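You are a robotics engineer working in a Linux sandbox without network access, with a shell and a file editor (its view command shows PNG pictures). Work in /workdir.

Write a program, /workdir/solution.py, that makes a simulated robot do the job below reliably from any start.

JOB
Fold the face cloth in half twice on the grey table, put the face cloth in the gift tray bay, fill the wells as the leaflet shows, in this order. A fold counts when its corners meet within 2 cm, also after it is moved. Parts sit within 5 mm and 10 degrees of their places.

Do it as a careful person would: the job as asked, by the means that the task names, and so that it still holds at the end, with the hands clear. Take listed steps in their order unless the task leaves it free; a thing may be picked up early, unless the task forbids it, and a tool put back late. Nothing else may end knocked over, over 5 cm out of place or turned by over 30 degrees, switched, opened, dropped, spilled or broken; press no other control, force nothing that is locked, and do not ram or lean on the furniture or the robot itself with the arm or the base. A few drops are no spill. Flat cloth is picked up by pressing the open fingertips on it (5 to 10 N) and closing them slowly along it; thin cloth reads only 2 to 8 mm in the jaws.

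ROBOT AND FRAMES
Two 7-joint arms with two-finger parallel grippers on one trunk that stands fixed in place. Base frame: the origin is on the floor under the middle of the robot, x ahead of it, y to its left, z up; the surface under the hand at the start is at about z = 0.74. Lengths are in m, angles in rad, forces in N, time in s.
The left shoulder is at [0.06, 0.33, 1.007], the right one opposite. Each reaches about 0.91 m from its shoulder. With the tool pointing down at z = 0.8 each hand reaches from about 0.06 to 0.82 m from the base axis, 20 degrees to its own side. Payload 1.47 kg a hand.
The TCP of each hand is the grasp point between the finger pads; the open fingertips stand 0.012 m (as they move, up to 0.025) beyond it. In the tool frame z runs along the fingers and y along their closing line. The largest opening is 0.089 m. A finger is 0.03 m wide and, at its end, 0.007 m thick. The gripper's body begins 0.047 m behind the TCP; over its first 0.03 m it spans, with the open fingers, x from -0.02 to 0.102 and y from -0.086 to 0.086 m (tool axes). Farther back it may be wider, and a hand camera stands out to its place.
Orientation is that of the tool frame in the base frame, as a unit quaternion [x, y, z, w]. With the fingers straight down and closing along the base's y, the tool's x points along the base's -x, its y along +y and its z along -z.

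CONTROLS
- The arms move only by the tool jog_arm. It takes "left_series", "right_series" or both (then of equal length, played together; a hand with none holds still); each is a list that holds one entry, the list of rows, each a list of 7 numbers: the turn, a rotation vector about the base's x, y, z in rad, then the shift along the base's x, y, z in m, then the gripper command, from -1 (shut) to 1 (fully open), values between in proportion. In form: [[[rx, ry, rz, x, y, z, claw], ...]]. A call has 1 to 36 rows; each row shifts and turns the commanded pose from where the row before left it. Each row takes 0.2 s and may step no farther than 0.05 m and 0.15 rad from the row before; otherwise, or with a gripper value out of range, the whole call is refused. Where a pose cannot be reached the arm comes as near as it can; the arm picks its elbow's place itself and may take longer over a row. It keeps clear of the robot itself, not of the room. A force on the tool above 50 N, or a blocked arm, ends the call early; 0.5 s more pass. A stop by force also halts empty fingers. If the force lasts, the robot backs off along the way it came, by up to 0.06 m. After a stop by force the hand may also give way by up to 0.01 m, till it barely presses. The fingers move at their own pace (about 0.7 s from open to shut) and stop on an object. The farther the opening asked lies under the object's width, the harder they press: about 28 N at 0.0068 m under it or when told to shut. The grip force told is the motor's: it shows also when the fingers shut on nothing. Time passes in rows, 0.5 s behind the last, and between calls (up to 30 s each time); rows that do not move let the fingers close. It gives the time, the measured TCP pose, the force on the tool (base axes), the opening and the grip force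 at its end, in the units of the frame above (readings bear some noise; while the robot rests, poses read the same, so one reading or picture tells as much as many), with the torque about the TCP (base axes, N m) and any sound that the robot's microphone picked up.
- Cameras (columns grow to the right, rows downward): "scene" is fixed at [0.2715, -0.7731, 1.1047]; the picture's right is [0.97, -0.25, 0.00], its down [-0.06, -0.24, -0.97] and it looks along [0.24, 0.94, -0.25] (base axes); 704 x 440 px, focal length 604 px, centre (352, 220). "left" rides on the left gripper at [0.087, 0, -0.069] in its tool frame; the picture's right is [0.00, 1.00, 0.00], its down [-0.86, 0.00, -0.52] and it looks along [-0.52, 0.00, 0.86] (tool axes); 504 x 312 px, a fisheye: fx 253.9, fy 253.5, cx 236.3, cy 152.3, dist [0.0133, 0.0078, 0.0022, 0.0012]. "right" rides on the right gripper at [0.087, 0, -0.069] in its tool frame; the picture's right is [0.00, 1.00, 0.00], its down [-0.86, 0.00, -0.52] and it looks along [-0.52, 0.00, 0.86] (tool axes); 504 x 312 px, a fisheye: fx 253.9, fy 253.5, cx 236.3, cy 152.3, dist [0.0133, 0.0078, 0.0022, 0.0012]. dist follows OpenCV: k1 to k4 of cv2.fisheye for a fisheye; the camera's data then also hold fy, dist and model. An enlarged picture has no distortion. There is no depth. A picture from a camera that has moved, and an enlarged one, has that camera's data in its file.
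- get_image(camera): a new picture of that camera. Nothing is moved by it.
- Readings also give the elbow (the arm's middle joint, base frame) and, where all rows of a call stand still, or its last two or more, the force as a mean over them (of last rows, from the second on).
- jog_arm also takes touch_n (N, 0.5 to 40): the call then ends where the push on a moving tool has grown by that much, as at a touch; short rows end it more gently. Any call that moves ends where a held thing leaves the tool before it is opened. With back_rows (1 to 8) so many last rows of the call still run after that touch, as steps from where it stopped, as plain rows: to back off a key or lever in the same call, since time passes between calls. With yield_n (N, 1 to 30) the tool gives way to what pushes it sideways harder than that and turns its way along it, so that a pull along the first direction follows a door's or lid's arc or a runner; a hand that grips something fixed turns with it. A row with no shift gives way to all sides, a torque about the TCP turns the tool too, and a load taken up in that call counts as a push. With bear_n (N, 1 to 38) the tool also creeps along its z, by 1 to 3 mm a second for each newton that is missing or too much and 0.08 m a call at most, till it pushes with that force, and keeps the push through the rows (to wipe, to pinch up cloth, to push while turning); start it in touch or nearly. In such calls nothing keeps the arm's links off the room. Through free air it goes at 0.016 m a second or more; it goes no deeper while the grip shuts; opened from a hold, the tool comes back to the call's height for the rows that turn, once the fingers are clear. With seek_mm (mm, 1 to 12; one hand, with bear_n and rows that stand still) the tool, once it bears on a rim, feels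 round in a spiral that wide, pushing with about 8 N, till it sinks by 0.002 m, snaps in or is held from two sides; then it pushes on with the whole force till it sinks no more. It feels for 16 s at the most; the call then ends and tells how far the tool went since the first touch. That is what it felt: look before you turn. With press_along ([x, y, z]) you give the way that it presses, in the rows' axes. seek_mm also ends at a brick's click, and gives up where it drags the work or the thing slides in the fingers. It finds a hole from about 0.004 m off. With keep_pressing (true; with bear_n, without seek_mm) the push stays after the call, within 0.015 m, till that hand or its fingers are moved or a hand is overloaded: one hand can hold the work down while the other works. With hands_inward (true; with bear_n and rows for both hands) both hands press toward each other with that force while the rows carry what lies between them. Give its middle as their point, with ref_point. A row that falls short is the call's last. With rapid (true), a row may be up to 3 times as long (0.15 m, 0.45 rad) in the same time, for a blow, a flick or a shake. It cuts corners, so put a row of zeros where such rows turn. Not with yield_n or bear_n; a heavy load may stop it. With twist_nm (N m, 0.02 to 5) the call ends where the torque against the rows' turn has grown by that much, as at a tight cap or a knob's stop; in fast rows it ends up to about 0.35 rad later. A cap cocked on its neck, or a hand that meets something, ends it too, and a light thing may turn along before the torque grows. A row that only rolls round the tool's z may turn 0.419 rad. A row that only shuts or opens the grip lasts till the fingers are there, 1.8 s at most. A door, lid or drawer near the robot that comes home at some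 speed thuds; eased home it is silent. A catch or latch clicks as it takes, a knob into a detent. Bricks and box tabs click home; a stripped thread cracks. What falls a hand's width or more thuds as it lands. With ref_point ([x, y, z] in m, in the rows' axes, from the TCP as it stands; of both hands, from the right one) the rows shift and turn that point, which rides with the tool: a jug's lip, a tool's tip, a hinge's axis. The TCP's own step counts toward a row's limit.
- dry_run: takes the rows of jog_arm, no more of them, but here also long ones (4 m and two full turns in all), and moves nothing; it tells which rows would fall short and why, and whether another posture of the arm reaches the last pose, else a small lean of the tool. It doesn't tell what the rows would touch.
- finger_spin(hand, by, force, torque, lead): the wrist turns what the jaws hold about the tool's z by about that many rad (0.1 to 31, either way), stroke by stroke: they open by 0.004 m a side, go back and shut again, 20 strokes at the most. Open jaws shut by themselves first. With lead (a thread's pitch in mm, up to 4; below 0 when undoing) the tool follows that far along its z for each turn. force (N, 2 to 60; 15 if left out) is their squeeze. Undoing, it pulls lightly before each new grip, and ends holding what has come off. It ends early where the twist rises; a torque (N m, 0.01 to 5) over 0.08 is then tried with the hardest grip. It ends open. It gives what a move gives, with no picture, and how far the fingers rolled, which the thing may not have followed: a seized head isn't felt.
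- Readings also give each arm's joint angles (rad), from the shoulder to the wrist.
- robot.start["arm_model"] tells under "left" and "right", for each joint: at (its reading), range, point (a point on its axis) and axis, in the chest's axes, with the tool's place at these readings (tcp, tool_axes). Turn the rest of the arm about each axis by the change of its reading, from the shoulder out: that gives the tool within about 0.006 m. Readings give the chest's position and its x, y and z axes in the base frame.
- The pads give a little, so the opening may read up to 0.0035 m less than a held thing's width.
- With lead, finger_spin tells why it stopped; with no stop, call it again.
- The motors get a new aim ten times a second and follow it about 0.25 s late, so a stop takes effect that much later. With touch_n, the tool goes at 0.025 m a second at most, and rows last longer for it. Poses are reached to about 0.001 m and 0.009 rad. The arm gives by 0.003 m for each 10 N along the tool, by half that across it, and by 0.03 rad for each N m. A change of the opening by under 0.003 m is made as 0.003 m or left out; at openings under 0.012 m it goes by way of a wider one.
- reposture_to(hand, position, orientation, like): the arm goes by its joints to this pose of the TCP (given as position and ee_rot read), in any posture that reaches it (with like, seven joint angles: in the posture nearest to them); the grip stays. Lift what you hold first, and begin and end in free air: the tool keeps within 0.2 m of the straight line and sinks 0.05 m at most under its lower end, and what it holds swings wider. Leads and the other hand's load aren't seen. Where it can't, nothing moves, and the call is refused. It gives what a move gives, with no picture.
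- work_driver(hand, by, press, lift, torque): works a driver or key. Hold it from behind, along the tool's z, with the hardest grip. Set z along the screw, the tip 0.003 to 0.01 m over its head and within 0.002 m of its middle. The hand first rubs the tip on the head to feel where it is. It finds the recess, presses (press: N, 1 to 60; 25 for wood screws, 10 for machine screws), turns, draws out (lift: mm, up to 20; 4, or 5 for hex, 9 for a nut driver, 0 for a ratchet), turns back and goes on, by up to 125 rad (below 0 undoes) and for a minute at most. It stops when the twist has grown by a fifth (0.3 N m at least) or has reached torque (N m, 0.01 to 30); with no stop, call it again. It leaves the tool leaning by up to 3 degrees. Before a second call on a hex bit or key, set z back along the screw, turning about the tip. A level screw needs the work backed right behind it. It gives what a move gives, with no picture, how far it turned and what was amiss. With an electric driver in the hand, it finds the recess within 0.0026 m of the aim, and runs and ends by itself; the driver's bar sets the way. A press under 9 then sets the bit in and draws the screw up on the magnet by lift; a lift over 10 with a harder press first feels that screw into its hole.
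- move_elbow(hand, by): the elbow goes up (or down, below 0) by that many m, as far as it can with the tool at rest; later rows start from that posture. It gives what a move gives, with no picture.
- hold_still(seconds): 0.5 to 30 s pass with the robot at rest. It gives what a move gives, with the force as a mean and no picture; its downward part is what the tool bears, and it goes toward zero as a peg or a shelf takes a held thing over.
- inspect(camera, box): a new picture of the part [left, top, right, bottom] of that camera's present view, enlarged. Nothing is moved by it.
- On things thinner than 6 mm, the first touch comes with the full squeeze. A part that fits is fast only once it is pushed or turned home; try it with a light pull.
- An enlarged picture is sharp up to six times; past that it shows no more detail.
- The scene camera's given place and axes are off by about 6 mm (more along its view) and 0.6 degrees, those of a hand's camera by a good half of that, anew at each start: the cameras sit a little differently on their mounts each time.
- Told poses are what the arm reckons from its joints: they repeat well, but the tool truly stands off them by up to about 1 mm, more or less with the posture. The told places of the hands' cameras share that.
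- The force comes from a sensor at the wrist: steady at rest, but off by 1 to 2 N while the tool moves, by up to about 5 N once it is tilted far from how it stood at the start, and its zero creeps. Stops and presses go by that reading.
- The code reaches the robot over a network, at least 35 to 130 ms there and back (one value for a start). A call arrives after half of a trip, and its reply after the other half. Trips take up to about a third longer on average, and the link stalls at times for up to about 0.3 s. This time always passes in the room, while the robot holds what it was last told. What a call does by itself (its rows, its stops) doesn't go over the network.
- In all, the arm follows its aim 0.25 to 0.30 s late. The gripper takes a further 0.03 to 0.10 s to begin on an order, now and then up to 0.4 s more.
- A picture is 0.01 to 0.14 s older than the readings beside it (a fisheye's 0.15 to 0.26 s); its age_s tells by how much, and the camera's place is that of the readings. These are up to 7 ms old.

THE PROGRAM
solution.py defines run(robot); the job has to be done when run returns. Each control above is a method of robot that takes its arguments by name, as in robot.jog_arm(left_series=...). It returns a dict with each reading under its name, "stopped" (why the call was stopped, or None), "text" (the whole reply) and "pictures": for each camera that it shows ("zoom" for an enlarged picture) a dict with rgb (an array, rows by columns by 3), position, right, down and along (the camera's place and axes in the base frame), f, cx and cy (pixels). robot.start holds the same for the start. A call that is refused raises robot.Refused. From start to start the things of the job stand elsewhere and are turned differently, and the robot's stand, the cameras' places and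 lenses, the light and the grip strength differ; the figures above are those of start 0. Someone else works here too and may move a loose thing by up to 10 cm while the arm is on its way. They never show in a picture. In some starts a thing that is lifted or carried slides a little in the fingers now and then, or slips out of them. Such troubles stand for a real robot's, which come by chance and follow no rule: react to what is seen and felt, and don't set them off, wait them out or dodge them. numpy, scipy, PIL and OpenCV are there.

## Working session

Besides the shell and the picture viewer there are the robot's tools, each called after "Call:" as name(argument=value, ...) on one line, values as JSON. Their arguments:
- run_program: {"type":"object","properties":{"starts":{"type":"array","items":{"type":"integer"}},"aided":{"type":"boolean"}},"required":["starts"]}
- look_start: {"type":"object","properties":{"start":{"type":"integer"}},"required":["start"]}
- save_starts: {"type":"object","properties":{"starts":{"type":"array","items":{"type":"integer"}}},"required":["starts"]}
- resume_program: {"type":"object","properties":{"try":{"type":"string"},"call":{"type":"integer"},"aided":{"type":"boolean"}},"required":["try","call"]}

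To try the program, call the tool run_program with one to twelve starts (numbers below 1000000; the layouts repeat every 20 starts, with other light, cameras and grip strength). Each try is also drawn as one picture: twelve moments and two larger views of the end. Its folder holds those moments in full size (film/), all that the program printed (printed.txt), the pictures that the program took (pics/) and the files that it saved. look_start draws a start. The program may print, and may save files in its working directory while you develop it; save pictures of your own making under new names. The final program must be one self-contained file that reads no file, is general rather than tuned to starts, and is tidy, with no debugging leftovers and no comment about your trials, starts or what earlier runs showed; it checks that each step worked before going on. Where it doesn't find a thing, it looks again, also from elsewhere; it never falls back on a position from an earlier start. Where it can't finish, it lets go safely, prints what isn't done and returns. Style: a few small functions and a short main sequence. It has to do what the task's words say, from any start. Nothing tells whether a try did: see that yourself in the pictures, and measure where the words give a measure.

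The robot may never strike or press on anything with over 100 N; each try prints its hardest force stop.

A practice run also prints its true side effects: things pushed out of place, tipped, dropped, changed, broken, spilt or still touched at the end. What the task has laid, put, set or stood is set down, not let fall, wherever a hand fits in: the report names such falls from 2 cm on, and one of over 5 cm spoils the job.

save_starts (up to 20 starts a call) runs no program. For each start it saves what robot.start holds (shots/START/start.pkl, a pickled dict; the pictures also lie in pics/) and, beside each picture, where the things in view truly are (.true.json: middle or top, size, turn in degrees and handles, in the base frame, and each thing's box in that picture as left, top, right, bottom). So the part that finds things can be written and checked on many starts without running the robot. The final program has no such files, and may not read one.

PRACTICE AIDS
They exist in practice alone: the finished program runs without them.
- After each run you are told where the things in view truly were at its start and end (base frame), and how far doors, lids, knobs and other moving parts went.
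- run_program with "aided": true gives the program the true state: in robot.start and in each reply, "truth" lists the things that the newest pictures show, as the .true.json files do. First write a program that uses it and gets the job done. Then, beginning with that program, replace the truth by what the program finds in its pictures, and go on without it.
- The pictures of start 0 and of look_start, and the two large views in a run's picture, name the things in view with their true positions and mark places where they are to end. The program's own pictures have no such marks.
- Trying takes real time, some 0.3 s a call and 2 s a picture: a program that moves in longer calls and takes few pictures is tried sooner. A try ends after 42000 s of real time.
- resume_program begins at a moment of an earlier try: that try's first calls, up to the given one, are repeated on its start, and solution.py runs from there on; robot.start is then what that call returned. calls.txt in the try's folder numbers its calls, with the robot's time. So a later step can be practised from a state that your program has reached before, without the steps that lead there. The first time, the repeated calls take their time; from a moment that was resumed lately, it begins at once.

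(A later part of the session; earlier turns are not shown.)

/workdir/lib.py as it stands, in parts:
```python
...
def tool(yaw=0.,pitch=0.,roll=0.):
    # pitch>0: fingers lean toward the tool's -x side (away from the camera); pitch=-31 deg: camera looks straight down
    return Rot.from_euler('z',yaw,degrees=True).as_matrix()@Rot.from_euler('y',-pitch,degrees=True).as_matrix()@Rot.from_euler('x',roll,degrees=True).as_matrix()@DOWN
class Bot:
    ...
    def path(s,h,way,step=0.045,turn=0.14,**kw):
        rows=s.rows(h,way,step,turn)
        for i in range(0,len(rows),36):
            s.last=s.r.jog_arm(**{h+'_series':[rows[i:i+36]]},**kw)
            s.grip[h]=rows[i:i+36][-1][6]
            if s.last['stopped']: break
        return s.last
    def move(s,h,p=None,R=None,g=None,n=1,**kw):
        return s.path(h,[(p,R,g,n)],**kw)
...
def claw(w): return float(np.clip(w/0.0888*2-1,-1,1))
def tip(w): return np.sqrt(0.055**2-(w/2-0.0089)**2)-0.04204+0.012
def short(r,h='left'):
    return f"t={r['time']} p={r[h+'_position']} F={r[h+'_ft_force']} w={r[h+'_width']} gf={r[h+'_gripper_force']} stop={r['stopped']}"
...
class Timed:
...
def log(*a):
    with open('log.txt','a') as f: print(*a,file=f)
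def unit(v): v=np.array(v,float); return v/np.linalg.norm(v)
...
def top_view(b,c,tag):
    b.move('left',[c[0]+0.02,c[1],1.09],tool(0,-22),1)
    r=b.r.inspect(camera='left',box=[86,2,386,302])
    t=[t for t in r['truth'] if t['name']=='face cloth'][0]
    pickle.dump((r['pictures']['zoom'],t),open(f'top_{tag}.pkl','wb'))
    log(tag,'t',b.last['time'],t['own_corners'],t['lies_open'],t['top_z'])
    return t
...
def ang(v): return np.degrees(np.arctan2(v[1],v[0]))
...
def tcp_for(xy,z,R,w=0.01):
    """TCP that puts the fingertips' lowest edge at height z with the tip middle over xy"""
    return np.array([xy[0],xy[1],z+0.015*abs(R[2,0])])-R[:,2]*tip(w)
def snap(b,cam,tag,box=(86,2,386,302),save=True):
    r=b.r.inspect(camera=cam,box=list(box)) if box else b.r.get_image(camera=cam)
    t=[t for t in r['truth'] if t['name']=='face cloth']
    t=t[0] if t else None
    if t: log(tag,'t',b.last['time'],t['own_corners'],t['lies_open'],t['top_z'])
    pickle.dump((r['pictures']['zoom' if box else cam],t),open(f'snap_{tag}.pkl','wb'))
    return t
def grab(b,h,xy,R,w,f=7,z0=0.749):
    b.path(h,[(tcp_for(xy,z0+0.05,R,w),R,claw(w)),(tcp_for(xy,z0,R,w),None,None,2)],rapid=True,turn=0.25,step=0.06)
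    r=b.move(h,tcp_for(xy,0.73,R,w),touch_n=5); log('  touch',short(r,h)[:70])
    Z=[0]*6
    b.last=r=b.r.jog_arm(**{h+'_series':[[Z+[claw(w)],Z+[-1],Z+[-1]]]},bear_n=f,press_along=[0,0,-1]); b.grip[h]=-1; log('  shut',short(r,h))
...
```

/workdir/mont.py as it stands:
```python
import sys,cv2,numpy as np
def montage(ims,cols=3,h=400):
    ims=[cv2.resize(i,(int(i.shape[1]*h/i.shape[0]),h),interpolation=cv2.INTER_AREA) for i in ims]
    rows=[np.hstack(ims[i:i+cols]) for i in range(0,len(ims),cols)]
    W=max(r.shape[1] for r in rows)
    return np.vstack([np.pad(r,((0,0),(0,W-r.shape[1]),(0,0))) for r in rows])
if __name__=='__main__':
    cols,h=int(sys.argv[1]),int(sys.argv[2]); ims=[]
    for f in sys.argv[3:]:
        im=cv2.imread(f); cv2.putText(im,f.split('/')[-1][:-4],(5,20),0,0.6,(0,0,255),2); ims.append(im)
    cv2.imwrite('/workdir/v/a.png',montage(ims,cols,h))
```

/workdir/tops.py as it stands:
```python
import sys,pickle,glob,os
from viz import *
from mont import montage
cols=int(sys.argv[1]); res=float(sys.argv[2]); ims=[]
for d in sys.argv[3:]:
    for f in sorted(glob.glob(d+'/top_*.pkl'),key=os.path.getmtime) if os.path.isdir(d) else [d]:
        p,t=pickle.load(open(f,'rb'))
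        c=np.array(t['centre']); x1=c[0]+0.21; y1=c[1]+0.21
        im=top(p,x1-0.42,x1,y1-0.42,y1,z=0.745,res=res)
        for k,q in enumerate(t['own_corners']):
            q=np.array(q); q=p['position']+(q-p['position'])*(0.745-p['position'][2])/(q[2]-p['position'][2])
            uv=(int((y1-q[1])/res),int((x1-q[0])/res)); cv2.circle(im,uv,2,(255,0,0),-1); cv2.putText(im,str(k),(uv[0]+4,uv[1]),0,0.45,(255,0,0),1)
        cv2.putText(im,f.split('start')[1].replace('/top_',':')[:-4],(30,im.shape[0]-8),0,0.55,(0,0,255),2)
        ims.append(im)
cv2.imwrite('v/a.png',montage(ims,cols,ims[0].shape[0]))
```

Call:
run_program(starts=[0,20,45,63,1,27,52,76], aided=true)

```text
start 0: the program ran to its end; ended at 68 s after 36 calls; force stops 0; side effects: none; picture: runs/008_start0/film.png
truly, at the start (base frame, m): face cloth middle [0.56, 0.334, 0.76], its own corners [[0.576, 0.407, 0.743], [0.504, 0.344, 0.743], [0.536, 0.193, 0.743], [0.662, 0.394, 0.744]], 36% lying open; grey table top [0.709, 0.311, 0.74], turned -90.0 degrees; gift tray bay top [0.626, 0.091, 0.744], turned -90.0 degrees; yellow guest soap middle [0.447, 0.114, 0.752], turned 146.0 degrees; orange guest soap middle [0.39, 0.038, 0.752], turned 7.0 degrees; red guest soap middle [0.371, 0.165, 0.752], turned -144.0 degrees; purple guest soap middle [0.429, -0.128, 0.752], turned -21.0 degrees; blue guest soap middle [0.405, -0.046, 0.752], turned -168.0 degrees; green guest soap middle [0.49, -0.047, 0.752], turned 87.0 degrees; bath oil vial middle [0.432, 0.182, 0.774], turned 108.0 degrees; bath oil vial middle [0.367, -0.132, 0.774], turned -144.0 degrees; lip balm stick middle [0.492, 0.181, 0.772], turned 75.0 degrees; lip balm stick middle [0.473, 0.042, 0.772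], turned -123.0 degrees; lip balm stick middle [0.347, -0.022, 0.772], turned 83.0 degrees; gift tray middle [0.626, 0.013, 0.752], turned -90.0 degrees; yellow soap strip middle [0.599, -0.236, 0.747], turned -1.0 degrees
truly, at the end (base frame, m): face cloth middle [0.469, 0.408, 0.752], its own corners [[0.567, 0.433, 0.743], [0.526, 0.332, 0.743], [0.536, 0.348, 0.743], [0.522, 0.32, 0.762]], 33% lying open; grey table top [0.709, 0.311, 0.74], turned -90.0 degrees; gift tray bay top [0.626, 0.091, 0.744], turned -90.0 degrees; yellow guest soap middle [0.447, 0.114, 0.752], turned 146.0 degrees; orange guest soap middle [0.39, 0.038, 0.752], turned 7.0 degrees; red guest soap middle [0.371, 0.165, 0.752], turned -144.0 degrees; purple guest soap middle [0.429, -0.128, 0.752], turned -21.0 degrees; blue guest soap middle [0.405, -0.046, 0.752], turned -168.0 degrees; green guest soap middle [0.49, -0.047, 0.752], turned 87.0 degrees; bath oil vial middle [0.432, 0.182, 0.774], turned 108.0 degrees; bath oil vial middle [0.367, -0.132, 0.774], turned -144.0 degrees; lip balm stick middle [0.492, 0.181, 0.772], turned 75.0 degrees; lip balm stick middle [0.473, 0.042, 0.772], turned -123.0 degrees; lip balm stick middle [0.347, -0.022, 0.772], turned 83.0 degrees; gift tray middle [0.626, 0.013, 0.752], turned -90.0 degrees; yellow soap strip middle [0.599, -0.236, 0.747], turned -1.0 degrees

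start 20: the program ran to its end; ended at 69 s after 36 calls; force stops 0; side effects: none; picture: runs/008_start20/film.png
truly, at the start (base frame, m): face cloth middle [0.56, 0.334, 0.76], its own corners [[0.576, 0.407, 0.743], [0.504, 0.344, 0.743], [0.536, 0.192, 0.743], [0.662, 0.394, 0.744]], 36% lying open; grey table top [0.709, 0.311, 0.74], turned -90.0 degrees; gift tray bay top [0.626, 0.09, 0.744], turned -90.0 degrees; yellow guest soap middle [0.447, 0.114, 0.752], turned 146.0 degrees; orange guest soap middle [0.39, 0.038, 0.752], turned 7.0 degrees; red guest soap middle [0.371, 0.165, 0.752], turned -145.0 degrees; purple guest soap middle [0.429, -0.128, 0.752], turned -21.0 degrees; blue guest soap middle [0.405, -0.046, 0.752], turned -168.0 degrees; green guest soap middle [0.49, -0.047, 0.752], turned 86.0 degrees; bath oil vial middle [0.432, 0.182, 0.774], turned 108.0 degrees; bath oil vial middle [0.367, -0.132, 0.774], turned -144.0 degrees; lip balm stick middle [0.492, 0.181, 0.772], turned 75.0 degrees; lip balm stick middle [0.473, 0.042, 0.772], turned -123.0 degrees; lip balm stick middle [0.347, -0.022, 0.772], turned 83.0 degrees; yellow soap strip middle [0.599, -0.236, 0.747], turned -1.0 degrees; gift tray middle [0.626, 0.013, 0.752], turned -90.0 degrees
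truly, at the end (base frame, m): face cloth middle [0.466, 0.356, 0.759], its own corners [[0.488, 0.386, 0.769], [0.533, 0.318, 0.743], [0.541, 0.329, 0.747], [0.52, 0.369, 0.783]], 21% lying open; grey table top [0.709, 0.311, 0.74], turned -90.0 degrees; gift tray bay top [0.626, 0.09, 0.744], turned -90.0 degrees; yellow guest soap middle [0.447, 0.114, 0.752], turned 146.0 degrees; orange guest soap middle [0.39, 0.038, 0.752], turned 7.0 degrees; red guest soap middle [0.371, 0.165, 0.752], turned -145.0 degrees; purple guest soap middle [0.429, -0.128, 0.752], turned -21.0 degrees; blue guest soap middle [0.405, -0.046, 0.752], turned -168.0 degrees; green guest soap middle [0.49, -0.047, 0.752], turned 86.0 degrees; bath oil vial middle [0.432, 0.182, 0.774], turned 108.0 degrees; bath oil vial middle [0.367, -0.132, 0.774], turned -144.0 degrees; lip balm stick middle [0.492, 0.181, 0.772], turned 75.0 degrees; lip balm stick middle [0.473, 0.042, 0.772], turned -123.0 degrees; lip balm stick middle [0.347, -0.022, 0.772], turned 83.0 degrees; gift tray middle [0.626, 0.013, 0.752], turned -90.0 degrees; yellow soap strip middle [0.599, -0.236, 0.747], turned -1.0 degrees

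start 45: the program ran to its end; ended at 49 s after 26 calls; force stops 0; side effects: none; picture: runs/008_start45/film.png
truly, at the start (base frame, m): face cloth middle [0.66, 0.334, 0.76], its own corners [[0.676, 0.407, 0.743], [0.604, 0.344, 0.743], [0.636, 0.192, 0.743], [0.762, 0.394, 0.744]], 36% lying open; grey table top [0.809, 0.311, 0.74], turned -90.0 degrees; gift tray bay top [0.726, 0.09, 0.744], turned -90.0 degrees; yellow guest soap middle [0.449, 0.199, 0.752], turned -61.0 degrees; orange guest soap middle [0.483, 0.058, 0.752], turned 109.0 degrees; red guest soap middle [0.527, 0.186, 0.752], turned 51.0 degrees; purple guest soap middle [0.5, -0.134, 0.752], turned 105.0 degrees; blue guest soap middle [0.58, 0.029, 0.752], turned -26.0 degrees; green guest soap middle [0.569, -0.048, 0.752], turned -19.0 degrees; bath oil vial middle [0.53, 0.118, 0.774], turned -94.0 degrees; bath oil vial middle [0.505, -0.079, 0.774], turned -17.0 degrees; lip balm stick middle [0.487, 0.116, 0.772], turned -113.0 degrees; lip balm stick middle [0.557, -0.124, 0.772], turned 95.0 degrees; lip balm stick middle [0.505, -0.008, 0.772], turned 20.0 degrees; yellow soap strip middle [0.699, -0.236, 0.747], turned -1.0 degrees; purple soap strip middle [0.699, -0.28, 0.747], turned 0.0 degrees
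truly, at the end (base frame, m): face cloth middle [0.565, 0.566, 0.756], its own corners [[0.596, 0.664, 0.744], [0.593, 0.429, 0.76], [0.613, 0.587, 0.745], [0.567, 0.677, 0.744]], 38% lying open; grey table top [0.809, 0.311, 0.74], turned -90.0 degrees; gift tray bay top [0.726, 0.09, 0.744], turned -90.0 degrees; yellow guest soap middle [0.449, 0.199, 0.752], turned -61.0 degrees; orange guest soap middle [0.483, 0.058, 0.752], turned 109.0 degrees; red guest soap middle [0.527, 0.186, 0.752], turned 51.0 degrees; purple guest soap middle [0.5, -0.134, 0.752], turned 105.0 degrees; blue guest soap middle [0.58, 0.029, 0.752], turned -26.0 degrees; green guest soap middle [0.569, -0.048, 0.752], turned -19.0 degrees; bath oil vial middle [0.53, 0.118, 0.774], turned -94.0 degrees; bath oil vial middle [0.505, -0.079, 0.774], turned -17.0 degrees; lip balm stick middle [0.487, 0.116, 0.772], turned -113.0 degrees; lip balm stick middle [0.557, -0.124, 0.772], turned 95.0 degrees; lip balm stick middle [0.505, -0.008, 0.772], turned 20.0 degrees; teal t-shirt middle [0.862, 0.539, 0.775], its own corners (two of the hem, then the upper outer ends) [[0.781, 0.546, 0.742], [0.858, 0.561, 0.742], [0.879, 0.443, 0.741], [0.802, 0.614, 0.743]], the middle of its top edge [0.942, 0.485, 0.741], 17% lying open; gift tray middle [0.726, 0.013, 0.752], turned -90.0 degrees

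start 63: the program ran to its end; ended at 49 s after 26 calls; force stops 0; side effects: none; picture: runs/008_start63/film.png
truly, at the start (base frame, m): face cloth middle [0.61, 0.384, 0.76], its own corners [[0.626, 0.457, 0.743], [0.554, 0.394, 0.743], [0.586, 0.242, 0.743], [0.712, 0.444, 0.744]], 36% lying open; grey table top [0.759, 0.361, 0.74], turned -90.0 degrees; gift tray bay top [0.676, 0.14, 0.744], turned -90.0 degrees; yellow guest soap middle [0.463, 0.241, 0.752], turned -67.0 degrees; orange guest soap middle [0.444, -0.084, 0.752], turned -134.0 degrees; red guest soap middle [0.509, 0.167, 0.752], turned 169.0 degrees; purple guest soap middle [0.524, 0.06, 0.752], turned 170.0 degrees; blue guest soap middle [0.428, 0.052, 0.752], turned -47.0 degrees; green guest soap middle [0.528, 0.244, 0.752], turned -91.0 degrees; bath oil vial middle [0.411, 0.139, 0.774], turned 178.0 degrees; bath oil vial middle [0.436, -0.019, 0.774], turned 98.0 degrees; lip balm stick middle [0.4, 0.233, 0.772], turned -170.0 degrees; lip balm stick middle [0.442, 0.181, 0.772], turned -96.0 degrees; lip balm stick middle [0.479, -0.018, 0.772], turned 16.0 degrees; yellow soap strip middle [0.649, -0.186, 0.747], turned -1.0 degrees; purple soap strip middle [0.649, -0.23, 0.747], turned 0.0 degrees
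truly, at the end (base frame, m): face cloth middle [0.527, 0.623, 0.753], its own corners [[0.545, 0.735, 0.743], [0.542, 0.483, 0.775], [0.603, 0.633, 0.743], [0.511, 0.774, 0.743]], 41% lying open; grey table top [0.759, 0.361, 0.74], turned -90.0 degrees; gift tray bay top [0.676, 0.14, 0.744], turned -90.0 degrees; yellow guest soap middle [0.463, 0.241, 0.752], turned -67.0 degrees; orange guest soap middle [0.444, -0.084, 0.752], turned -134.0 degrees; red guest soap middle [0.509, 0.167, 0.752], turned 169.0 degrees; purple guest soap middle [0.524, 0.06, 0.752], turned 170.0 degrees; blue guest soap middle [0.428, 0.052, 0.752], turned -47.0 degrees; green guest soap middle [0.528, 0.244, 0.752], turned -91.0 degrees; bath oil vial middle [0.411, 0.139, 0.774], turned 178.0 degrees; bath oil vial middle [0.436, -0.019, 0.774], turned 98.0 degrees; lip balm stick middle [0.4, 0.233, 0.772], turned -170.0 degrees; lip balm stick middle [0.442, 0.181, 0.772], turned -96.0 degrees; lip balm stick middle [0.479, -0.018, 0.772], turned 16.0 degrees; yellow soap strip middle [0.649, -0.186, 0.747], turned -1.0 degrees; purple soap strip middle [0.649, -0.23, 0.747], turned 0.0 degrees

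start 1: the program ran to its end; ended at 71 s after 44 calls; force stops 0; side effects: none; picture: runs/008_start1/film.png
truly, at the start (base frame, m): face cloth middle [0.66, 0.234, 0.76], its own corners [[0.676, 0.307, 0.743], [0.604, 0.244, 0.743], [0.636, 0.093, 0.743], [0.762, 0.294, 0.744]], 36% lying open; grey table top [0.809, 0.211, 0.74], turned -90.0 degrees; gift tray bay top [0.726, -0.009, 0.744], turned -90.0 degrees; yellow guest soap middle [0.579, 0.034, 0.752], turned 156.0 degrees; orange guest soap middle [0.525, -0.276, 0.752], turned 79.0 degrees; red guest soap middle [0.568, 0.101, 0.752], turned -31.0 degrees; purple guest soap middle [0.497, 0.105, 0.752], turned -23.0 degrees; blue guest soap middle [0.516, -0.14, 0.752], turned 87.0 degrees; green guest soap middle [0.54, -0.044, 0.752], turned -143.0 degrees; bath oil vial middle [0.569, -0.222, 0.774], turned 165.0 degrees; bath oil vial middle [0.47, -0.245, 0.774], turned 148.0 degrees; lip balm stick middle [0.568, -0.128, 0.772], turned 81.0 degrees; lip balm stick middle [0.463, -0.183, 0.772], turned -126.0 degrees; lip balm stick middle [0.463, -0.071, 0.772], turned 82.0 degrees; yellow soap strip middle [0.699, -0.336, 0.747], turned -1.0 degrees; purple soap strip middle [0.699, -0.379, 0.747], turned 0.0 degrees
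truly, at the end (base frame, m): face cloth middle [0.711, 0.072, 0.768], its own corners [[0.787, 0.044, 0.771], [0.643, 0.096, 0.765], [0.8, 0.022, 0.755], [0.775, 0.008, 0.759]], 25% lying open; grey table top [0.809, 0.211, 0.74], turned -90.0 degrees; gift tray bay top [0.726, -0.009, 0.744], turned -90.0 degrees; yellow guest soap middle [0.579, 0.034, 0.752], turned 156.0 degrees; orange guest soap middle [0.525, -0.276, 0.752], turned 79.0 degrees; red guest soap middle [0.568, 0.101, 0.752], turned -31.0 degrees; purple guest soap middle [0.497, 0.105, 0.752], turned -23.0 degrees; blue guest soap middle [0.516, -0.14, 0.752], turned 87.0 degrees; green guest soap middle [0.54, -0.044, 0.752], turned -143.0 degrees; bath oil vial middle [0.569, -0.222, 0.774], turned 165.0 degrees; bath oil vial middle [0.47, -0.245, 0.774], turned 148.0 degrees; lip balm stick middle [0.568, -0.128, 0.772], turned 81.0 degrees; lip balm stick middle [0.463, -0.183, 0.772], turned -126.0 degrees; lip balm stick middle [0.463, -0.071, 0.772], turned 82.0 degrees; gift tray middle [0.726, -0.087, 0.752], turned -90.0 degrees; gift leaflet middle [0.965, 0.047, 0.873], turned -85.0 degrees

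start 27: the program ran to its end; ended at 62 s after 36 calls; force stops 0; side effects: none; picture: runs/008_start27/film.png
truly, at the start (base frame, m): face cloth middle [0.56, 0.284, 0.76], its own corners [[0.576, 0.357, 0.743], [0.504, 0.294, 0.743], [0.536, 0.143, 0.743], [0.662, 0.344, 0.744]], 36% lying open; grey table top [0.709, 0.261, 0.74], turned -90.0 degrees; gift tray bay top [0.626, 0.041, 0.744], turned -90.0 degrees; yellow guest soap middle [0.475, 0.143, 0.752], turned -92.0 degrees; orange guest soap middle [0.374, -0.003, 0.752], turned -148.0 degrees; red guest soap middle [0.407, 0.144, 0.752], turned 48.0 degrees; purple guest soap middle [0.473, -0.158, 0.752], turned 107.0 degrees; blue guest soap middle [0.41, -0.125, 0.752], turned 88.0 degrees; green guest soap middle [0.479, 0.007, 0.752], turned 90.0 degrees; bath oil vial middle [0.424, 0.071, 0.774], turned -85.0 degrees; bath oil vial middle [0.365, -0.183, 0.774], turned 40.0 degrees; lip balm stick middle [0.459, -0.042, 0.772], turned 154.0 degrees; lip balm stick middle [0.43, 0.016, 0.772], turned -109.0 degrees; lip balm stick middle [0.4, -0.076, 0.772], turned 54.0 degrees; gift tray middle [0.626, -0.037, 0.752], turned -90.0 degrees; yellow soap strip middle [0.599, -0.286, 0.747], turned -1.0 degrees
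truly, at the end (base frame, m): face cloth middle [0.47, 0.28, 0.758], its own corners [[0.495, 0.311, 0.768], [0.535, 0.244, 0.743], [0.548, 0.253, 0.743], [0.535, 0.286, 0.771]], 21% lying open; grey table top [0.709, 0.261, 0.74], turned -90.0 degrees; gift tray bay top [0.626, 0.041, 0.744], turned -90.0 degrees; yellow guest soap middle [0.475, 0.143, 0.752], turned -92.0 degrees; orange guest soap middle [0.374, -0.003, 0.752], turned -148.0 degrees; red guest soap middle [0.407, 0.144, 0.752], turned 48.0 degrees; purple guest soap middle [0.473, -0.158, 0.752], turned 107.0 degrees; blue guest soap middle [0.41, -0.125, 0.752], turned 88.0 degrees; green guest soap middle [0.479, 0.007, 0.752], turned 90.0 degrees; bath oil vial middle [0.424, 0.071, 0.774], turned -85.0 degrees; bath oil vial middle [0.365, -0.183, 0.774], turned 40.0 degrees; lip balm stick middle [0.459, -0.042, 0.772], turned 154.0 degrees; lip balm stick middle [0.43, 0.016, 0.772], turned -109.0 degrees; lip balm stick middle [0.4, -0.076, 0.772], turned 54.0 degrees; gift tray middle [0.626, -0.037, 0.752], turned -90.0 degrees; yellow soap strip middle [0.599, -0.286, 0.747], turned -1.0 degrees

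start 52: the program ran to its end; ended at 75 s after 44 calls; force stops 0; side effects: none; picture: runs/008_start52/film.png
truly, at the start (base frame, m): face cloth middle [0.56, 0.234, 0.76], its own corners [[0.576, 0.307, 0.743], [0.504, 0.244, 0.743], [0.536, 0.093, 0.743], [0.662, 0.294, 0.744]], 36% lying open; grey table top [0.709, 0.211, 0.74], turned -90.0 degrees; gift tray bay top [0.626, -0.009, 0.744], turned -90.0 degrees; yellow guest soap middle [0.473, 0.093, 0.752], turned 48.0 degrees; orange guest soap middle [0.435, -0.038, 0.752], turned 85.0 degrees; red guest soap middle [0.399, 0.079, 0.752], turned 90.0 degrees; purple guest soap middle [0.446, 0.02, 0.752], turned 174.0 degrees; blue guest soap middle [0.392, -0.149, 0.752], turned -87.0 degrees; green guest soap middle [0.478, -0.152, 0.752], turned 115.0 degrees; bath oil vial middle [0.363, -0.008, 0.774], turned 147.0 degrees; bath oil vial middle [0.445, -0.232, 0.774], turned -108.0 degrees; lip balm stick middle [0.351, 0.077, 0.772], turned -33.0 degrees; lip balm stick middle [0.378, -0.235, 0.772], turned -155.0 degrees; lip balm stick middle [0.362, -0.101, 0.772], turned 166.0 degrees; yellow soap strip middle [0.599, -0.336, 0.747], turned -1.0 degrees; purple soap strip middle [0.599, -0.38, 0.747], turned 0.0 degrees
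truly, at the end (base frame, m): face cloth middle [0.623, 0.005, 0.759], its own corners [[0.692, -0.075, 0.759], [0.641, 0.096, 0.774], [0.695, -0.049, 0.747], [0.687, -0.092, 0.747]], 30% lying open; grey table top [0.709, 0.211, 0.74], turned -90.0 degrees; gift tray bay top [0.626, -0.009, 0.744], turned -90.0 degrees; yellow guest soap middle [0.473, 0.093, 0.752], turned 48.0 degrees; orange guest soap middle [0.435, -0.038, 0.752], turned 85.0 degrees; red guest soap middle [0.399, 0.079, 0.752], turned 90.0 degrees; purple guest soap middle [0.446, 0.02, 0.752], turned 174.0 degrees; blue guest soap middle [0.392, -0.149, 0.752], turned -87.0 degrees; green guest soap middle [0.478, -0.152, 0.752], turned 115.0 degrees; bath oil vial middle [0.363, -0.008, 0.774], turned 147.0 degrees; bath oil vial middle [0.445, -0.232, 0.774], turned -108.0 degrees; lip balm stick middle [0.351, 0.077, 0.772], turned -33.0 degrees; lip balm stick middle [0.378, -0.235, 0.772], turned -155.0 degrees; lip balm stick middle [0.362, -0.101, 0.772], turned 166.0 degrees; gift tray middle [0.626, -0.087, 0.752], turned -90.0 degrees; gift leaflet middle [0.899, 0.034, 0.873], turned -106.0 degrees

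start 76: the program ran to its end; ended at 60 s after 36 calls; force stops 0; side effects: none; picture: runs/008_start76/film.png
truly, at the start (base frame, m): face cloth middle [0.51, 0.334, 0.76], its own corners [[0.526, 0.407, 0.743], [0.454, 0.344, 0.743], [0.486, 0.192, 0.743], [0.612, 0.394, 0.744]], 36% lying open; grey table top [0.659, 0.311, 0.74], turned -90.0 degrees; gift tray bay top [0.576, 0.09, 0.744], turned -90.0 degrees; yellow guest soap middle [0.423, 0.161, 0.752], turned -26.0 degrees; orange guest soap middle [0.419, 0.073, 0.752], turned 154.0 degrees; red guest soap middle [0.346, 0.123, 0.752], turned 100.0 degrees; purple guest soap middle [0.43, -0.136, 0.752], turned 94.0 degrees; blue guest soap middle [0.327, -0.055, 0.752], turned -40.0 degrees; green guest soap middle [0.329, -0.129, 0.752], turned -83.0 degrees; bath oil vial middle [0.3, 0.176, 0.774], turned -124.0 degrees; bath oil vial middle [0.441, -0.059, 0.774], turned -50.0 degrees; lip balm stick middle [0.385, -0.019, 0.772], turned 168.0 degrees; lip balm stick middle [0.363, 0.037, 0.772], turned -24.0 degrees; lip balm stick middle [0.313, 0.002, 0.772], turned -119.0 degrees; gift tray middle [0.576, 0.013, 0.752], turned -90.0 degrees; yellow soap strip middle [0.549, -0.236, 0.747], turned -1.0 degrees
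truly, at the end (base frame, m): face cloth middle [0.41, 0.344, 0.759], its own corners [[0.421, 0.375, 0.771], [0.474, 0.308, 0.743], [0.483, 0.315, 0.746], [0.468, 0.354, 0.779]], 20% lying open; grey table top [0.659, 0.311, 0.74], turned -90.0 degrees; gift tray bay top [0.576, 0.09, 0.744], turned -90.0 degrees; yellow guest soap middle [0.423, 0.161, 0.752], turned -26.0 degrees; orange guest soap middle [0.419, 0.073, 0.752], turned 154.0 degrees; red guest soap middle [0.346, 0.123, 0.752], turned 100.0 degrees; purple guest soap middle [0.43, -0.136, 0.752], turned 94.0 degrees; blue guest soap middle [0.327, -0.055, 0.752], turned -40.0 degrees; green guest soap middle [0.329, -0.129, 0.752], turned -83.0 degrees; bath oil vial middle [0.3, 0.176, 0.774], turned -124.0 degrees; bath oil vial middle [0.441, -0.059, 0.774], turned -50.0 degrees; lip balm stick middle [0.385, -0.019, 0.772], turned 168.0 degrees; lip balm stick middle [0.363, 0.037, 0.772], turned -24.0 degrees; lip balm stick middle [0.313, 0.002, 0.772], turned -119.0 degrees; gift tray middle [0.576, 0.013, 0.752], turned -90.0 degrees; yellow soap strip middle [0.549, -0.236, 0.747], turned -1.0 degrees
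```

```bash
cd /workdir; for s in 0 52 45 63; do echo == $s; grep -v -e touch -e '^mid[r]' runs/008_start$s/log.txt | cut -c1-150; grep -o 'out of reach.*' runs/008_start$s/texts.txt | cut -c1-160; done; python3 tops.py 4 0.0013 runs/008_start{0,20,1,52}/top_3.pkl runs/008_start{0,20,1,52}/top_4.pkl runs/008_start{1,52}/top_5.pkl runs/008_start{45,63}/top_1.pkl
```

```text
== 0
variant 0.085 0 0.085
  shut t=10.6 p=[0.5355, 0.4004, 0.7825] F=[0.7, -0.3, 6.5] w=0.0072 gf=14.2 stop=None
1 t 15.1 [[0.512, 0.522, 0.744], [0.443, 0.45, 0.743], [0.475, 0.302, 0.743], [0.62, 0.515, 0.746]] 0.42 0.794
tilt 30.000000000000004
  shut t=26.8 p=[0.4693, 0.3237, 0.7718] F=[-1.0, 0.0, 7.2] w=0.0036 gf=6.1 stop=None
  shut t=31.8 p=[0.6016, 0.5113, 0.7685] F=[-1.1, 0.0, 7.0] w=0.0053 gf=28.1 stop=None
span 0.2553 [0.1, -1.7, 0.0] [-0.2, 1.8, -0.3] 0.0043 0.0036 stopped in row 2 (left hand): the force on the tool changed by as much as was asked; the 
hang t 37.8 [[0.515, 0.59, 0.789], [0.535, 0.322, 0.78], [0.544, 0.307, 1.029], [0.544, 0.569, 1.019]] 0.14 1.041
midl t 42.8 [[0.506, 0.598, 0.743], [0.532, 0.323, 0.743], [0.405, 0.305, 0.826], [0.404, 0.564, 0.822]] 0.59 0.839
aim [0.47910917 0.58494776] [0.50313946 0.33078121]
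end t 44.9 [[0.511, 0.596, 0.743], [0.531, 0.318, 0.743], [0.508, 0.335, 0.751], [0.484, 0.592, 0.747]] 0.5 0.761
3 t 51.7 [[0.512, 0.596, 0.743], [0.526, 0.318, 0.743], [0.534, 0.334, 0.743], [0.49, 0.6, 0.746]] 0.51 0.766
  shut t=61.3 p=[0.44, 0.5773, 0.7711] F=[-0.6, -0.8, 6.8] w=0.0067 gf=15.2 stop=None
f2 t 62.9 [[0.542, 0.509, 0.752], [0.526, 0.334, 0.743], [0.533, 0.349, 0.743], [0.499, 0.502, 0.835]] 0.37 0.855
f2e t 64.5 [[0.564, 0.442, 0.743], [0.526, 0.332, 0.743], [0.536, 0.348, 0.743], [0.523, 0.382, 0.781]] 0.31 0.781
aim [0.46318018 0.34904586]
4 t 67.9 [[0.567, 0.433, 0.743], [0.526, 0.332, 0.743], [0.536, 0.348, 0.743], [0.522, 0.32, 0.762]] 0.33 0.781
== 52
variant 0.1 0 0.1
  shut t=10.7 p=[0.5356, 0.2999, 0.7822] F=[0.5, -0.2, 7.1] w=0.0072 gf=14.0 stop=None
1 t 15.1 [[0.513, 0.422, 0.744], [0.445, 0.349, 0.743], [0.483, 0.201, 0.743], [0.62, 0.419, 0.746]] 0.42 0.794
tilt 15.000000000000018
  shut t=22.9 p=[0.4852, 0.2229, 0.7702] F=[-0.1, 0.3, 7.5] w=0.004 gf=27.9 stop=None
  shut t=28.4 p=[0.6023, 0.4147, 0.7691] F=[-1.3, -0.8, 7.4] w=0.0052 gf=27.9 stop=None
span 0.24950000000000006 [0.0, -1.0, -0.5] [0.1, 1.2, -0.3] 0.0048 0.0036 stopped in row 2 (left hand): the force on the tool changed by as much as wa
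hang t 34.4 [[0.513, 0.483, 0.791], [0.534, 0.219, 0.78], [0.54, 0.202, 1.028], [0.542, 0.458, 1.022]] 0.13 1.042
midl t 38.6 [[0.503, 0.489, 0.743], [0.526, 0.213, 0.743], [0.4, 0.201, 0.845], [0.405, 0.454, 0.84]] 0.54 0.857
aim [0.4762368  0.47299381] [0.49695664 0.22435564]
end t 40.8 [[0.505, 0.489, 0.743], [0.525, 0.216, 0.743], [0.499, 0.224, 0.751], [0.482, 0.477, 0.748]] 0.5 0.763
3 t 45.7 [[0.504, 0.489, 0.743], [0.524, 0.213, 0.743], [0.534, 0.222, 0.745], [0.496, 0.487, 0.748]] 0.51 0.76
  shut t=52.3 p=[0.4396, 0.4667, 0.7717] F=[0.6, -1.3, 7.2] w=0.0096 gf=25.8 stop=None
f2 t 54.3 [[0.502, 0.386, 0.858], [0.524, 0.226, 0.743], [0.534, 0.236, 0.744], [0.503, 0.386, 0.864]] 0.29 0.874
f2e t 56.0 [[0.519, 0.271, 0.772], [0.524, 0.226, 0.743], [0.537, 0.235, 0.743], [0.519, 0.271, 0.779]] 0.24 0.787
aim [0.46216672 0.24050679]
4 t 59.4 [[0.535, 0.22, 0.761], [0.524, 0.227, 0.743], [0.539, 0.238, 0.743], [0.535, 0.198, 0.745]] 0.29 0.776
  shut t=65.4 p=[0.4701, 0.2327, 0.7771] F=[0.3, 1.9, 7.1] w=0.0088 gf=28.3 stop=None
carry t 69.6 [[0.691, 0.05, 0.937], [0.637, 0.094, 0.745], [0.684, 0.036, 0.89], [0.661, 0.012, 0.9]] 0.14 0.944
5 t 74.5 [[0.692, -0.075, 0.759], [0.641, 0.096, 0.774], [0.695, -0.049, 0.747], [0.687, -0.092, 0.747]] 0.3 0.788
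out of reach, approached as far as the arm can: row 2 (row 2: the arm is stretched; short by 0.021 m and 0.035 rad) | right_position: [0.4213, -0.1, 1.0022] | r
== 45
variant 0.1 0 0.1
  shut t=8.4 p=[0.6356, 0.4004, 0.7822] F=[0.9, -0.4, 6.3] w=0.0069 gf=17.6 stop=None
1 t 14.4 [[0.613, 0.521, 0.744], [0.545, 0.448, 0.743], [0.585, 0.299, 0.743], [0.72, 0.518, 0.745]] 0.43 0.794
tilt 59.999999999999986
  shut t=22.4 p=[0.5659, 0.3171, 0.7677] F=[-1.1, 0.8, 6.7] w=0.0 gf=21.4 stop=None
  shut t=27.8 p=[0.7019, 0.5134, 0.768] F=[-1.0, -0.2, 7.0] w=0.0043 gf=25.6 stop=None
span 0.2604 [-0.1, -0.2, -0.3] [0.2, 0.2, -0.1] 0.0043 0.0 None
hang t 33.9 [[0.66, 0.638, 0.798], [0.626, 0.418, 0.744], [0.648, 0.604, 0.815], [0.645, 0.573, 1.019]] 0.24 1.034
midl t 39.1 [[0.58, 0.664, 0.743], [0.592, 0.427, 0.755], [0.61, 0.589, 0.745], [0.506, 0.568, 0.84]] 0.37 0.856
aim [0.55145185 0.67411752] [0.56461979 0.41405067]
end t 43.5 [[0.596, 0.665, 0.744], [0.593, 0.43, 0.762], [0.613, 0.587, 0.744], [0.558, 0.68, 0.746]] 0.38 0.786
3 t 49.0 [[0.596, 0.664, 0.744], [0.593, 0.429, 0.76], [0.613, 0.587, 0.745], [0.567, 0.677, 0.744]] 0.38 0.789
out of reach, approached as far as the arm can: row 11 (row 11: the arm is stretched; short by 0.01 m and 0.0 rad)
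out of reach, approached as far as the arm can: row 1 (row 1: the arm is stretched; short by 0.008 m and 0.0 rad)
out of reach, approached as far as the arm can: row 9 (row 9: the arm is stretched; short by 0.038 m and 0.227 rad) | right_position: [0.432, -0.0502, 0.9777] |
out of reach, approached as far as the arm can: row 1 (row 1: the arm is stretched; short by 0.019 m and 0.105 rad) | right_position: [0.4324, -0.0498, 0.9779] 
== 63
variant 0.085 1 0.1
  shut t=10.7 p=[0.5856, 0.4505, 0.782] F=[0.4, -0.8, 6.9] w=0.0077 gf=10.8 stop=None
1 t 15.4 [[0.564, 0.572, 0.743], [0.495, 0.5, 0.743], [0.533, 0.352, 0.743], [0.67, 0.569, 0.746]] 0.42 0.794
tilt 79.0
  shut t=22.0 p=[0.509, 0.3688, 0.7769] F=[-0.4, 1.4, 6.3] w=0.0 gf=16.3 stop=None
  shut t=30.3 p=[0.6512, 0.5646, 0.7687] F=[-0.9, -0.4, 6.6] w=0.0064 gf=9.1 stop=None
span 0.2599 [0.0, 0.2, -0.4] [-0.4, 1.5, 1.4] 0.0048 0.0 None
hang t 37.0 [[0.62, 0.696, 0.805], [0.561, 0.49, 0.781], [0.602, 0.669, 0.812], [0.594, 0.619, 1.021]] 0.21 1.034
midl t 41.2 [[0.54, 0.735, 0.743], [0.542, 0.483, 0.775], [0.6, 0.628, 0.743], [0.455, 0.615, 0.826]] 0.41 0.839
aim [0.51196957 0.73872369] [0.5140322  0.47883188]
end t 43.8 [[0.545, 0.736, 0.743], [0.542, 0.483, 0.775], [0.603, 0.632, 0.743], [0.492, 0.741, 0.795]] 0.39 0.808
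3 t 49.4 [[0.545, 0.735, 0.743], [0.542, 0.483, 0.775], [0.603, 0.633, 0.743], [0.511, 0.774, 0.743]] 0.41 0.789
out of reach, approached as far as the arm can: row 8 (row 8: the arm is stretched; short by 0.007 m and 0.052 rad)
out of reach, approached as far as the arm can: row 1 (row 1: the arm is stretched; short by 0.026 m and 0.017 rad)
```

View /workdir/v/a.png

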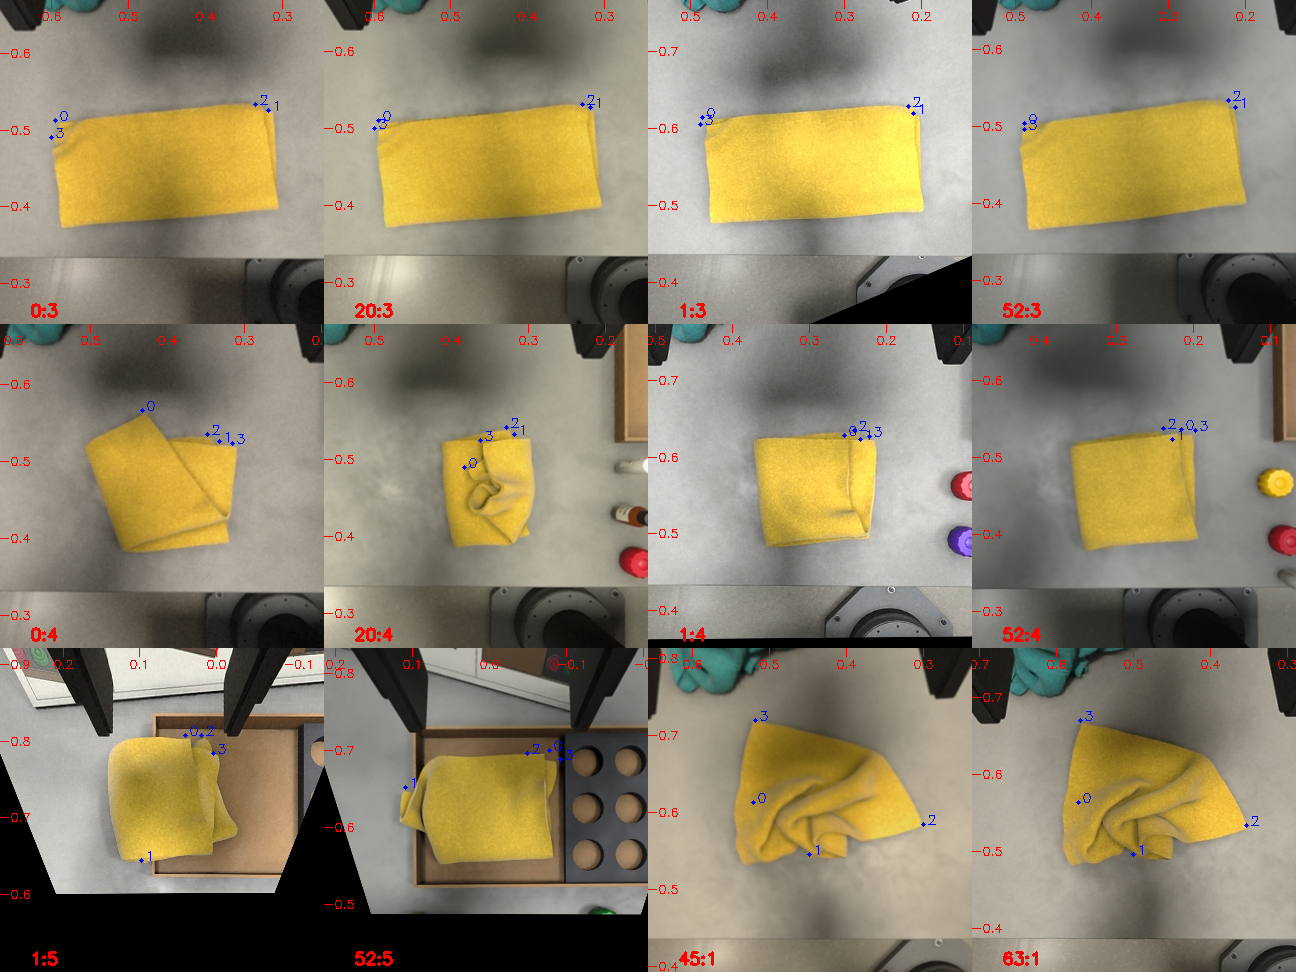

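```bash
cd /workdir; cut -c1-110 runs/008_start52/calls.txt | sed -n 24,38p
cat >> lib.py <<'E'
def run_no(): return int(os.path.basename(os.getcwd()).split('_')[0])
def corners(b):
    r=b.r.inspect(camera='left',box=[86,2,386,302]); t=[t for t in r['truth'] if t['name']=='face cloth']
    return np.array(t[0]['own_corners']) if t else None
def press_pinch(b,h,xy,R,w,f=7,z0=0.765,n=4):
    b.path(h,[(tcp_for(xy,z0+0.04,R,w),R,claw(w)),(tcp_for(xy,z0,R,w),None,None,2)],rapid=True,turn=0.25,step=0.06)
    r=b.move(h,tcp_for(xy,0.73,R,w),touch_n=4); log('  touch',short(r,h)[:70])
    Z=[0]*6
    b.last=r=b.r.jog_arm(**{h+'_series':[[Z+[claw(w)]]*3]},bear_n=f,press_along=[0,0,-1],keep_pressing=True); log('  bear',short(r,h)[:80])
    ws=np.linspace(w,0.013,n+1)[1:]
    rows=[[0,0,0,0,0,tip(v)-tip(u),claw(v)] for u,v in zip([w,*ws],ws)]+[Z+[-1]]
    b.last=r=b.r.jog_arm(**{h+'_series':[[[float(x) for x in q] for q in rows]]}); b.grip[h]=-1; log('  shut',short(r,h))
E
cat > solution.py <<'E'
import sys,os,time
sys.path.insert(0,'/workdir')
from lib import *
def run(robot):
    b=Bot(Timed(robot)); O=np.array([0.709,0.211]); C=O+[-0.2,0.12]
    v=run_no()%4; log('variant',v)
    c=np.array([[0.504, 0.489, 0.743], [0.524, 0.213, 0.743], [0.534, 0.222, 0.745], [0.496, 0.487, 0.748]])[:,:2]
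    l=(c[0]+c[3])/2; r=(c[1]+c[2])/2; e=unit(l-r); n=np.array([e[1],-e[0]])
    p=(l+r)/2-n*0.06; R=tool(ang(e)-90)
    if v==0: grab(b,'left',p,R,0.05,z0=0.757)
    if v==1: press_pinch(b,'left',p,R,0.05,7,0.757)
    if v==2: press_pinch(b,'left',p,R,0.06,12,0.757,6)
    if v==3: grab(b,'left',p,R,0.06,f=10,z0=0.757)
    r=b.path('left',[(tcp_for(p,0.80,R),),(tcp_for(p,0.90,R),)],step=0.03); log(short(r))
    snap(b,'scene','hang',None)
    q=p+e*0.10
    b.path('left',[(tcp_for(p-e*0.08,0.875,R),),(tcp_for(p-e*0.02,0.84,R),),(tcp_for(q-e*0.03,0.775,R),),(tcp_for(q,0.755,R),)],step=0.03)
    snap(b,'left','laid')
    b.path('left',[(None,None,claw(0.05),1),(tcp_for(q,0.84,R),)])
    t=top_view(b,C,'4')
E
```

```text
24 44.9 s jog_arm
25 45.7 s jog_arm
26 45.9 s inspect
27 48.1 s jog_arm
28 49.6 s jog_arm
29 52.3 s jog_arm
30 54.3 s jog_arm
31 54.4 s get_image
32 56.0 s jog_arm
33 56.0 s inspect
34 57.6 s jog_arm
35 59.4 s jog_arm
36 59.5 s inspect
37 61.5 s jog_arm
38 63.0 s jog_arm
```

Call:
resume_program(try="008_start52", call=26, aided=true)

```text
start 52: the program ran to its end; ended at 63 s after 11 calls; force stops 0; side effects: none; picture: runs/009_start52/film.png
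truly, at the start (base frame, m): face cloth middle [0.56, 0.234, 0.76], its own corners [[0.576, 0.307, 0.743], [0.504, 0.244, 0.743], [0.536, 0.093, 0.743], [0.662, 0.294, 0.744]], 36% lying open; grey table top [0.709, 0.211, 0.74], turned -90.0 degrees; gift tray bay top [0.626, -0.009, 0.744], turned -90.0 degrees; yellow guest soap middle [0.473, 0.093, 0.752], turned 48.0 degrees; orange guest soap middle [0.435, -0.038, 0.752], turned 85.0 degrees; red guest soap middle [0.399, 0.079, 0.752], turned 90.0 degrees; purple guest soap middle [0.446, 0.02, 0.752], turned 174.0 degrees; blue guest soap middle [0.392, -0.149, 0.752], turned -87.0 degrees; green guest soap middle [0.478, -0.152, 0.752], turned 115.0 degrees; bath oil vial middle [0.363, -0.008, 0.774], turned 147.0 degrees; bath oil vial middle [0.445, -0.232, 0.774], turned -108.0 degrees; lip balm stick middle [0.351, 0.077, 0.772], turned -33.0 degrees; lip balm stick middle [0.378, -0.235, 0.772], turned -155.0 degrees; lip balm stick middle [0.362, -0.101, 0.772], turned 166.0 degrees; yellow soap strip middle [0.599, -0.336, 0.747], turned -1.0 degrees; purple soap strip middle [0.599, -0.38, 0.747], turned 0.0 degrees
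truly, at the end (base frame, m): face cloth middle [0.454, 0.378, 0.752], its own corners [[0.522, 0.32, 0.745], [0.519, 0.307, 0.746], [0.533, 0.328, 0.75], [0.518, 0.332, 0.743]], 28% lying open; grey table top [0.709, 0.211, 0.74], turned -90.0 degrees; gift tray bay top [0.626, -0.009, 0.744], turned -90.0 degrees; yellow guest soap middle [0.473, 0.093, 0.752], turned 48.0 degrees; orange guest soap middle [0.435, -0.038, 0.752], turned 85.0 degrees; red guest soap middle [0.399, 0.079, 0.752], turned 90.0 degrees; purple guest soap middle [0.446, 0.02, 0.752], turned 174.0 degrees; blue guest soap middle [0.392, -0.149, 0.752], turned -87.0 degrees; green guest soap middle [0.478, -0.152, 0.752], turned 115.0 degrees; bath oil vial middle [0.363, -0.008, 0.774], turned 147.0 degrees; bath oil vial middle [0.445, -0.232, 0.774], turned -108.0 degrees; lip balm stick middle [0.351, 0.077, 0.772], turned -33.0 degrees; lip balm stick middle [0.378, -0.235, 0.772], turned -155.0 degrees; lip balm stick middle [0.362, -0.101, 0.772], turned 166.0 degrees; gift tray middle [0.626, -0.087, 0.752], turned -90.0 degrees; yellow soap strip middle [0.599, -0.336, 0.747], turned -1.0 degrees
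```

Call:
resume_program(try="008_start52", call=26, aided=true)

```text
start 52: the program ran to its end; ended at 62 s after 11 calls; force stops 0; side effects: none; picture: runs/010_start52/film.png
truly, at the start (base frame, m): face cloth middle [0.56, 0.234, 0.76], its own corners [[0.576, 0.307, 0.743], [0.504, 0.244, 0.743], [0.536, 0.093, 0.743], [0.662, 0.294, 0.744]], 36% lying open; grey table top [0.709, 0.211, 0.74], turned -90.0 degrees; gift tray bay top [0.626, -0.009, 0.744], turned -90.0 degrees; yellow guest soap middle [0.473, 0.093, 0.752], turned 48.0 degrees; orange guest soap middle [0.435, -0.038, 0.752], turned 85.0 degrees; red guest soap middle [0.399, 0.079, 0.752], turned 90.0 degrees; purple guest soap middle [0.446, 0.02, 0.752], turned 174.0 degrees; blue guest soap middle [0.392, -0.149, 0.752], turned -87.0 degrees; green guest soap middle [0.478, -0.152, 0.752], turned 115.0 degrees; bath oil vial middle [0.363, -0.008, 0.774], turned 147.0 degrees; bath oil vial middle [0.445, -0.232, 0.774], turned -108.0 degrees; lip balm stick middle [0.351, 0.077, 0.772], turned -33.0 degrees; lip balm stick middle [0.378, -0.235, 0.772], turned -155.0 degrees; lip balm stick middle [0.362, -0.101, 0.772], turned 166.0 degrees; yellow soap strip middle [0.599, -0.336, 0.747], turned -1.0 degrees; purple soap strip middle [0.599, -0.38, 0.747], turned 0.0 degrees
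truly, at the end (base frame, m): face cloth middle [0.446, 0.387, 0.752], its own corners [[0.508, 0.323, 0.743], [0.501, 0.304, 0.743], [0.516, 0.32, 0.745], [0.511, 0.355, 0.743]], 29% lying open; grey table top [0.709, 0.211, 0.74], turned -90.0 degrees; gift tray bay top [0.626, -0.009, 0.744], turned -90.0 degrees; yellow guest soap middle [0.473, 0.093, 0.752], turned 48.0 degrees; orange guest soap middle [0.435, -0.038, 0.752], turned 85.0 degrees; red guest soap middle [0.399, 0.079, 0.752], turned 90.0 degrees; purple guest soap middle [0.446, 0.02, 0.752], turned 174.0 degrees; blue guest soap middle [0.392, -0.149, 0.752], turned -87.0 degrees; green guest soap middle [0.478, -0.152, 0.752], turned 115.0 degrees; bath oil vial middle [0.363, -0.008, 0.774], turned 147.0 degrees; bath oil vial middle [0.445, -0.232, 0.774], turned -108.0 degrees; lip balm stick middle [0.351, 0.077, 0.772], turned -33.0 degrees; lip balm stick middle [0.378, -0.235, 0.772], turned -155.0 degrees; lip balm stick middle [0.362, -0.101, 0.772], turned 166.0 degrees; gift tray middle [0.626, -0.087, 0.752], turned -90.0 degrees; yellow soap strip middle [0.599, -0.336, 0.747], turned -1.0 degrees
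```

Call:
resume_program(try="008_start52", call=26, aided=true)

```text
start 52: the program ran to its end; ended at 61 s after 10 calls; force stops 0; side effects: none; picture: runs/011_start52/film.png
truly, at the start (base frame, m): face cloth middle [0.56, 0.234, 0.76], its own corners [[0.576, 0.307, 0.743], [0.504, 0.244, 0.743], [0.536, 0.093, 0.743], [0.662, 0.294, 0.744]], 36% lying open; grey table top [0.709, 0.211, 0.74], turned -90.0 degrees; gift tray bay top [0.626, -0.009, 0.744], turned -90.0 degrees; yellow guest soap middle [0.473, 0.093, 0.752], turned 48.0 degrees; orange guest soap middle [0.435, -0.038, 0.752], turned 85.0 degrees; red guest soap middle [0.399, 0.079, 0.752], turned 90.0 degrees; purple guest soap middle [0.446, 0.02, 0.752], turned 174.0 degrees; blue guest soap middle [0.392, -0.149, 0.752], turned -87.0 degrees; green guest soap middle [0.478, -0.152, 0.752], turned 115.0 degrees; bath oil vial middle [0.363, -0.008, 0.774], turned 147.0 degrees; bath oil vial middle [0.445, -0.232, 0.774], turned -108.0 degrees; lip balm stick middle [0.351, 0.077, 0.772], turned -33.0 degrees; lip balm stick middle [0.378, -0.235, 0.772], turned -155.0 degrees; lip balm stick middle [0.362, -0.101, 0.772], turned 166.0 degrees; yellow soap strip middle [0.599, -0.336, 0.747], turned -1.0 degrees; purple soap strip middle [0.599, -0.38, 0.747], turned 0.0 degrees
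truly, at the end (base frame, m): face cloth middle [0.448, 0.384, 0.752], its own corners [[0.511, 0.323, 0.743], [0.504, 0.303, 0.743], [0.516, 0.317, 0.746], [0.513, 0.345, 0.743]], 28% lying open; grey table top [0.709, 0.211, 0.74], turned -90.0 degrees; gift tray bay top [0.626, -0.009, 0.744], turned -90.0 degrees; yellow guest soap middle [0.473, 0.093, 0.752], turned 48.0 degrees; orange guest soap middle [0.435, -0.038, 0.752], turned 85.0 degrees; red guest soap middle [0.399, 0.079, 0.752], turned 90.0 degrees; purple guest soap middle [0.446, 0.02, 0.752], turned 174.0 degrees; blue guest soap middle [0.392, -0.149, 0.752], turned -87.0 degrees; green guest soap middle [0.478, -0.152, 0.752], turned 115.0 degrees; bath oil vial middle [0.363, -0.008, 0.774], turned 147.0 degrees; bath oil vial middle [0.445, -0.232, 0.774], turned -108.0 degrees; lip balm stick middle [0.351, 0.077, 0.772], turned -33.0 degrees; lip balm stick middle [0.378, -0.235, 0.772], turned -155.0 degrees; lip balm stick middle [0.362, -0.101, 0.772], turned 166.0 degrees; gift tray middle [0.626, -0.087, 0.752], turned -90.0 degrees; yellow soap strip middle [0.599, -0.336, 0.747], turned -1.0 degrees
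```

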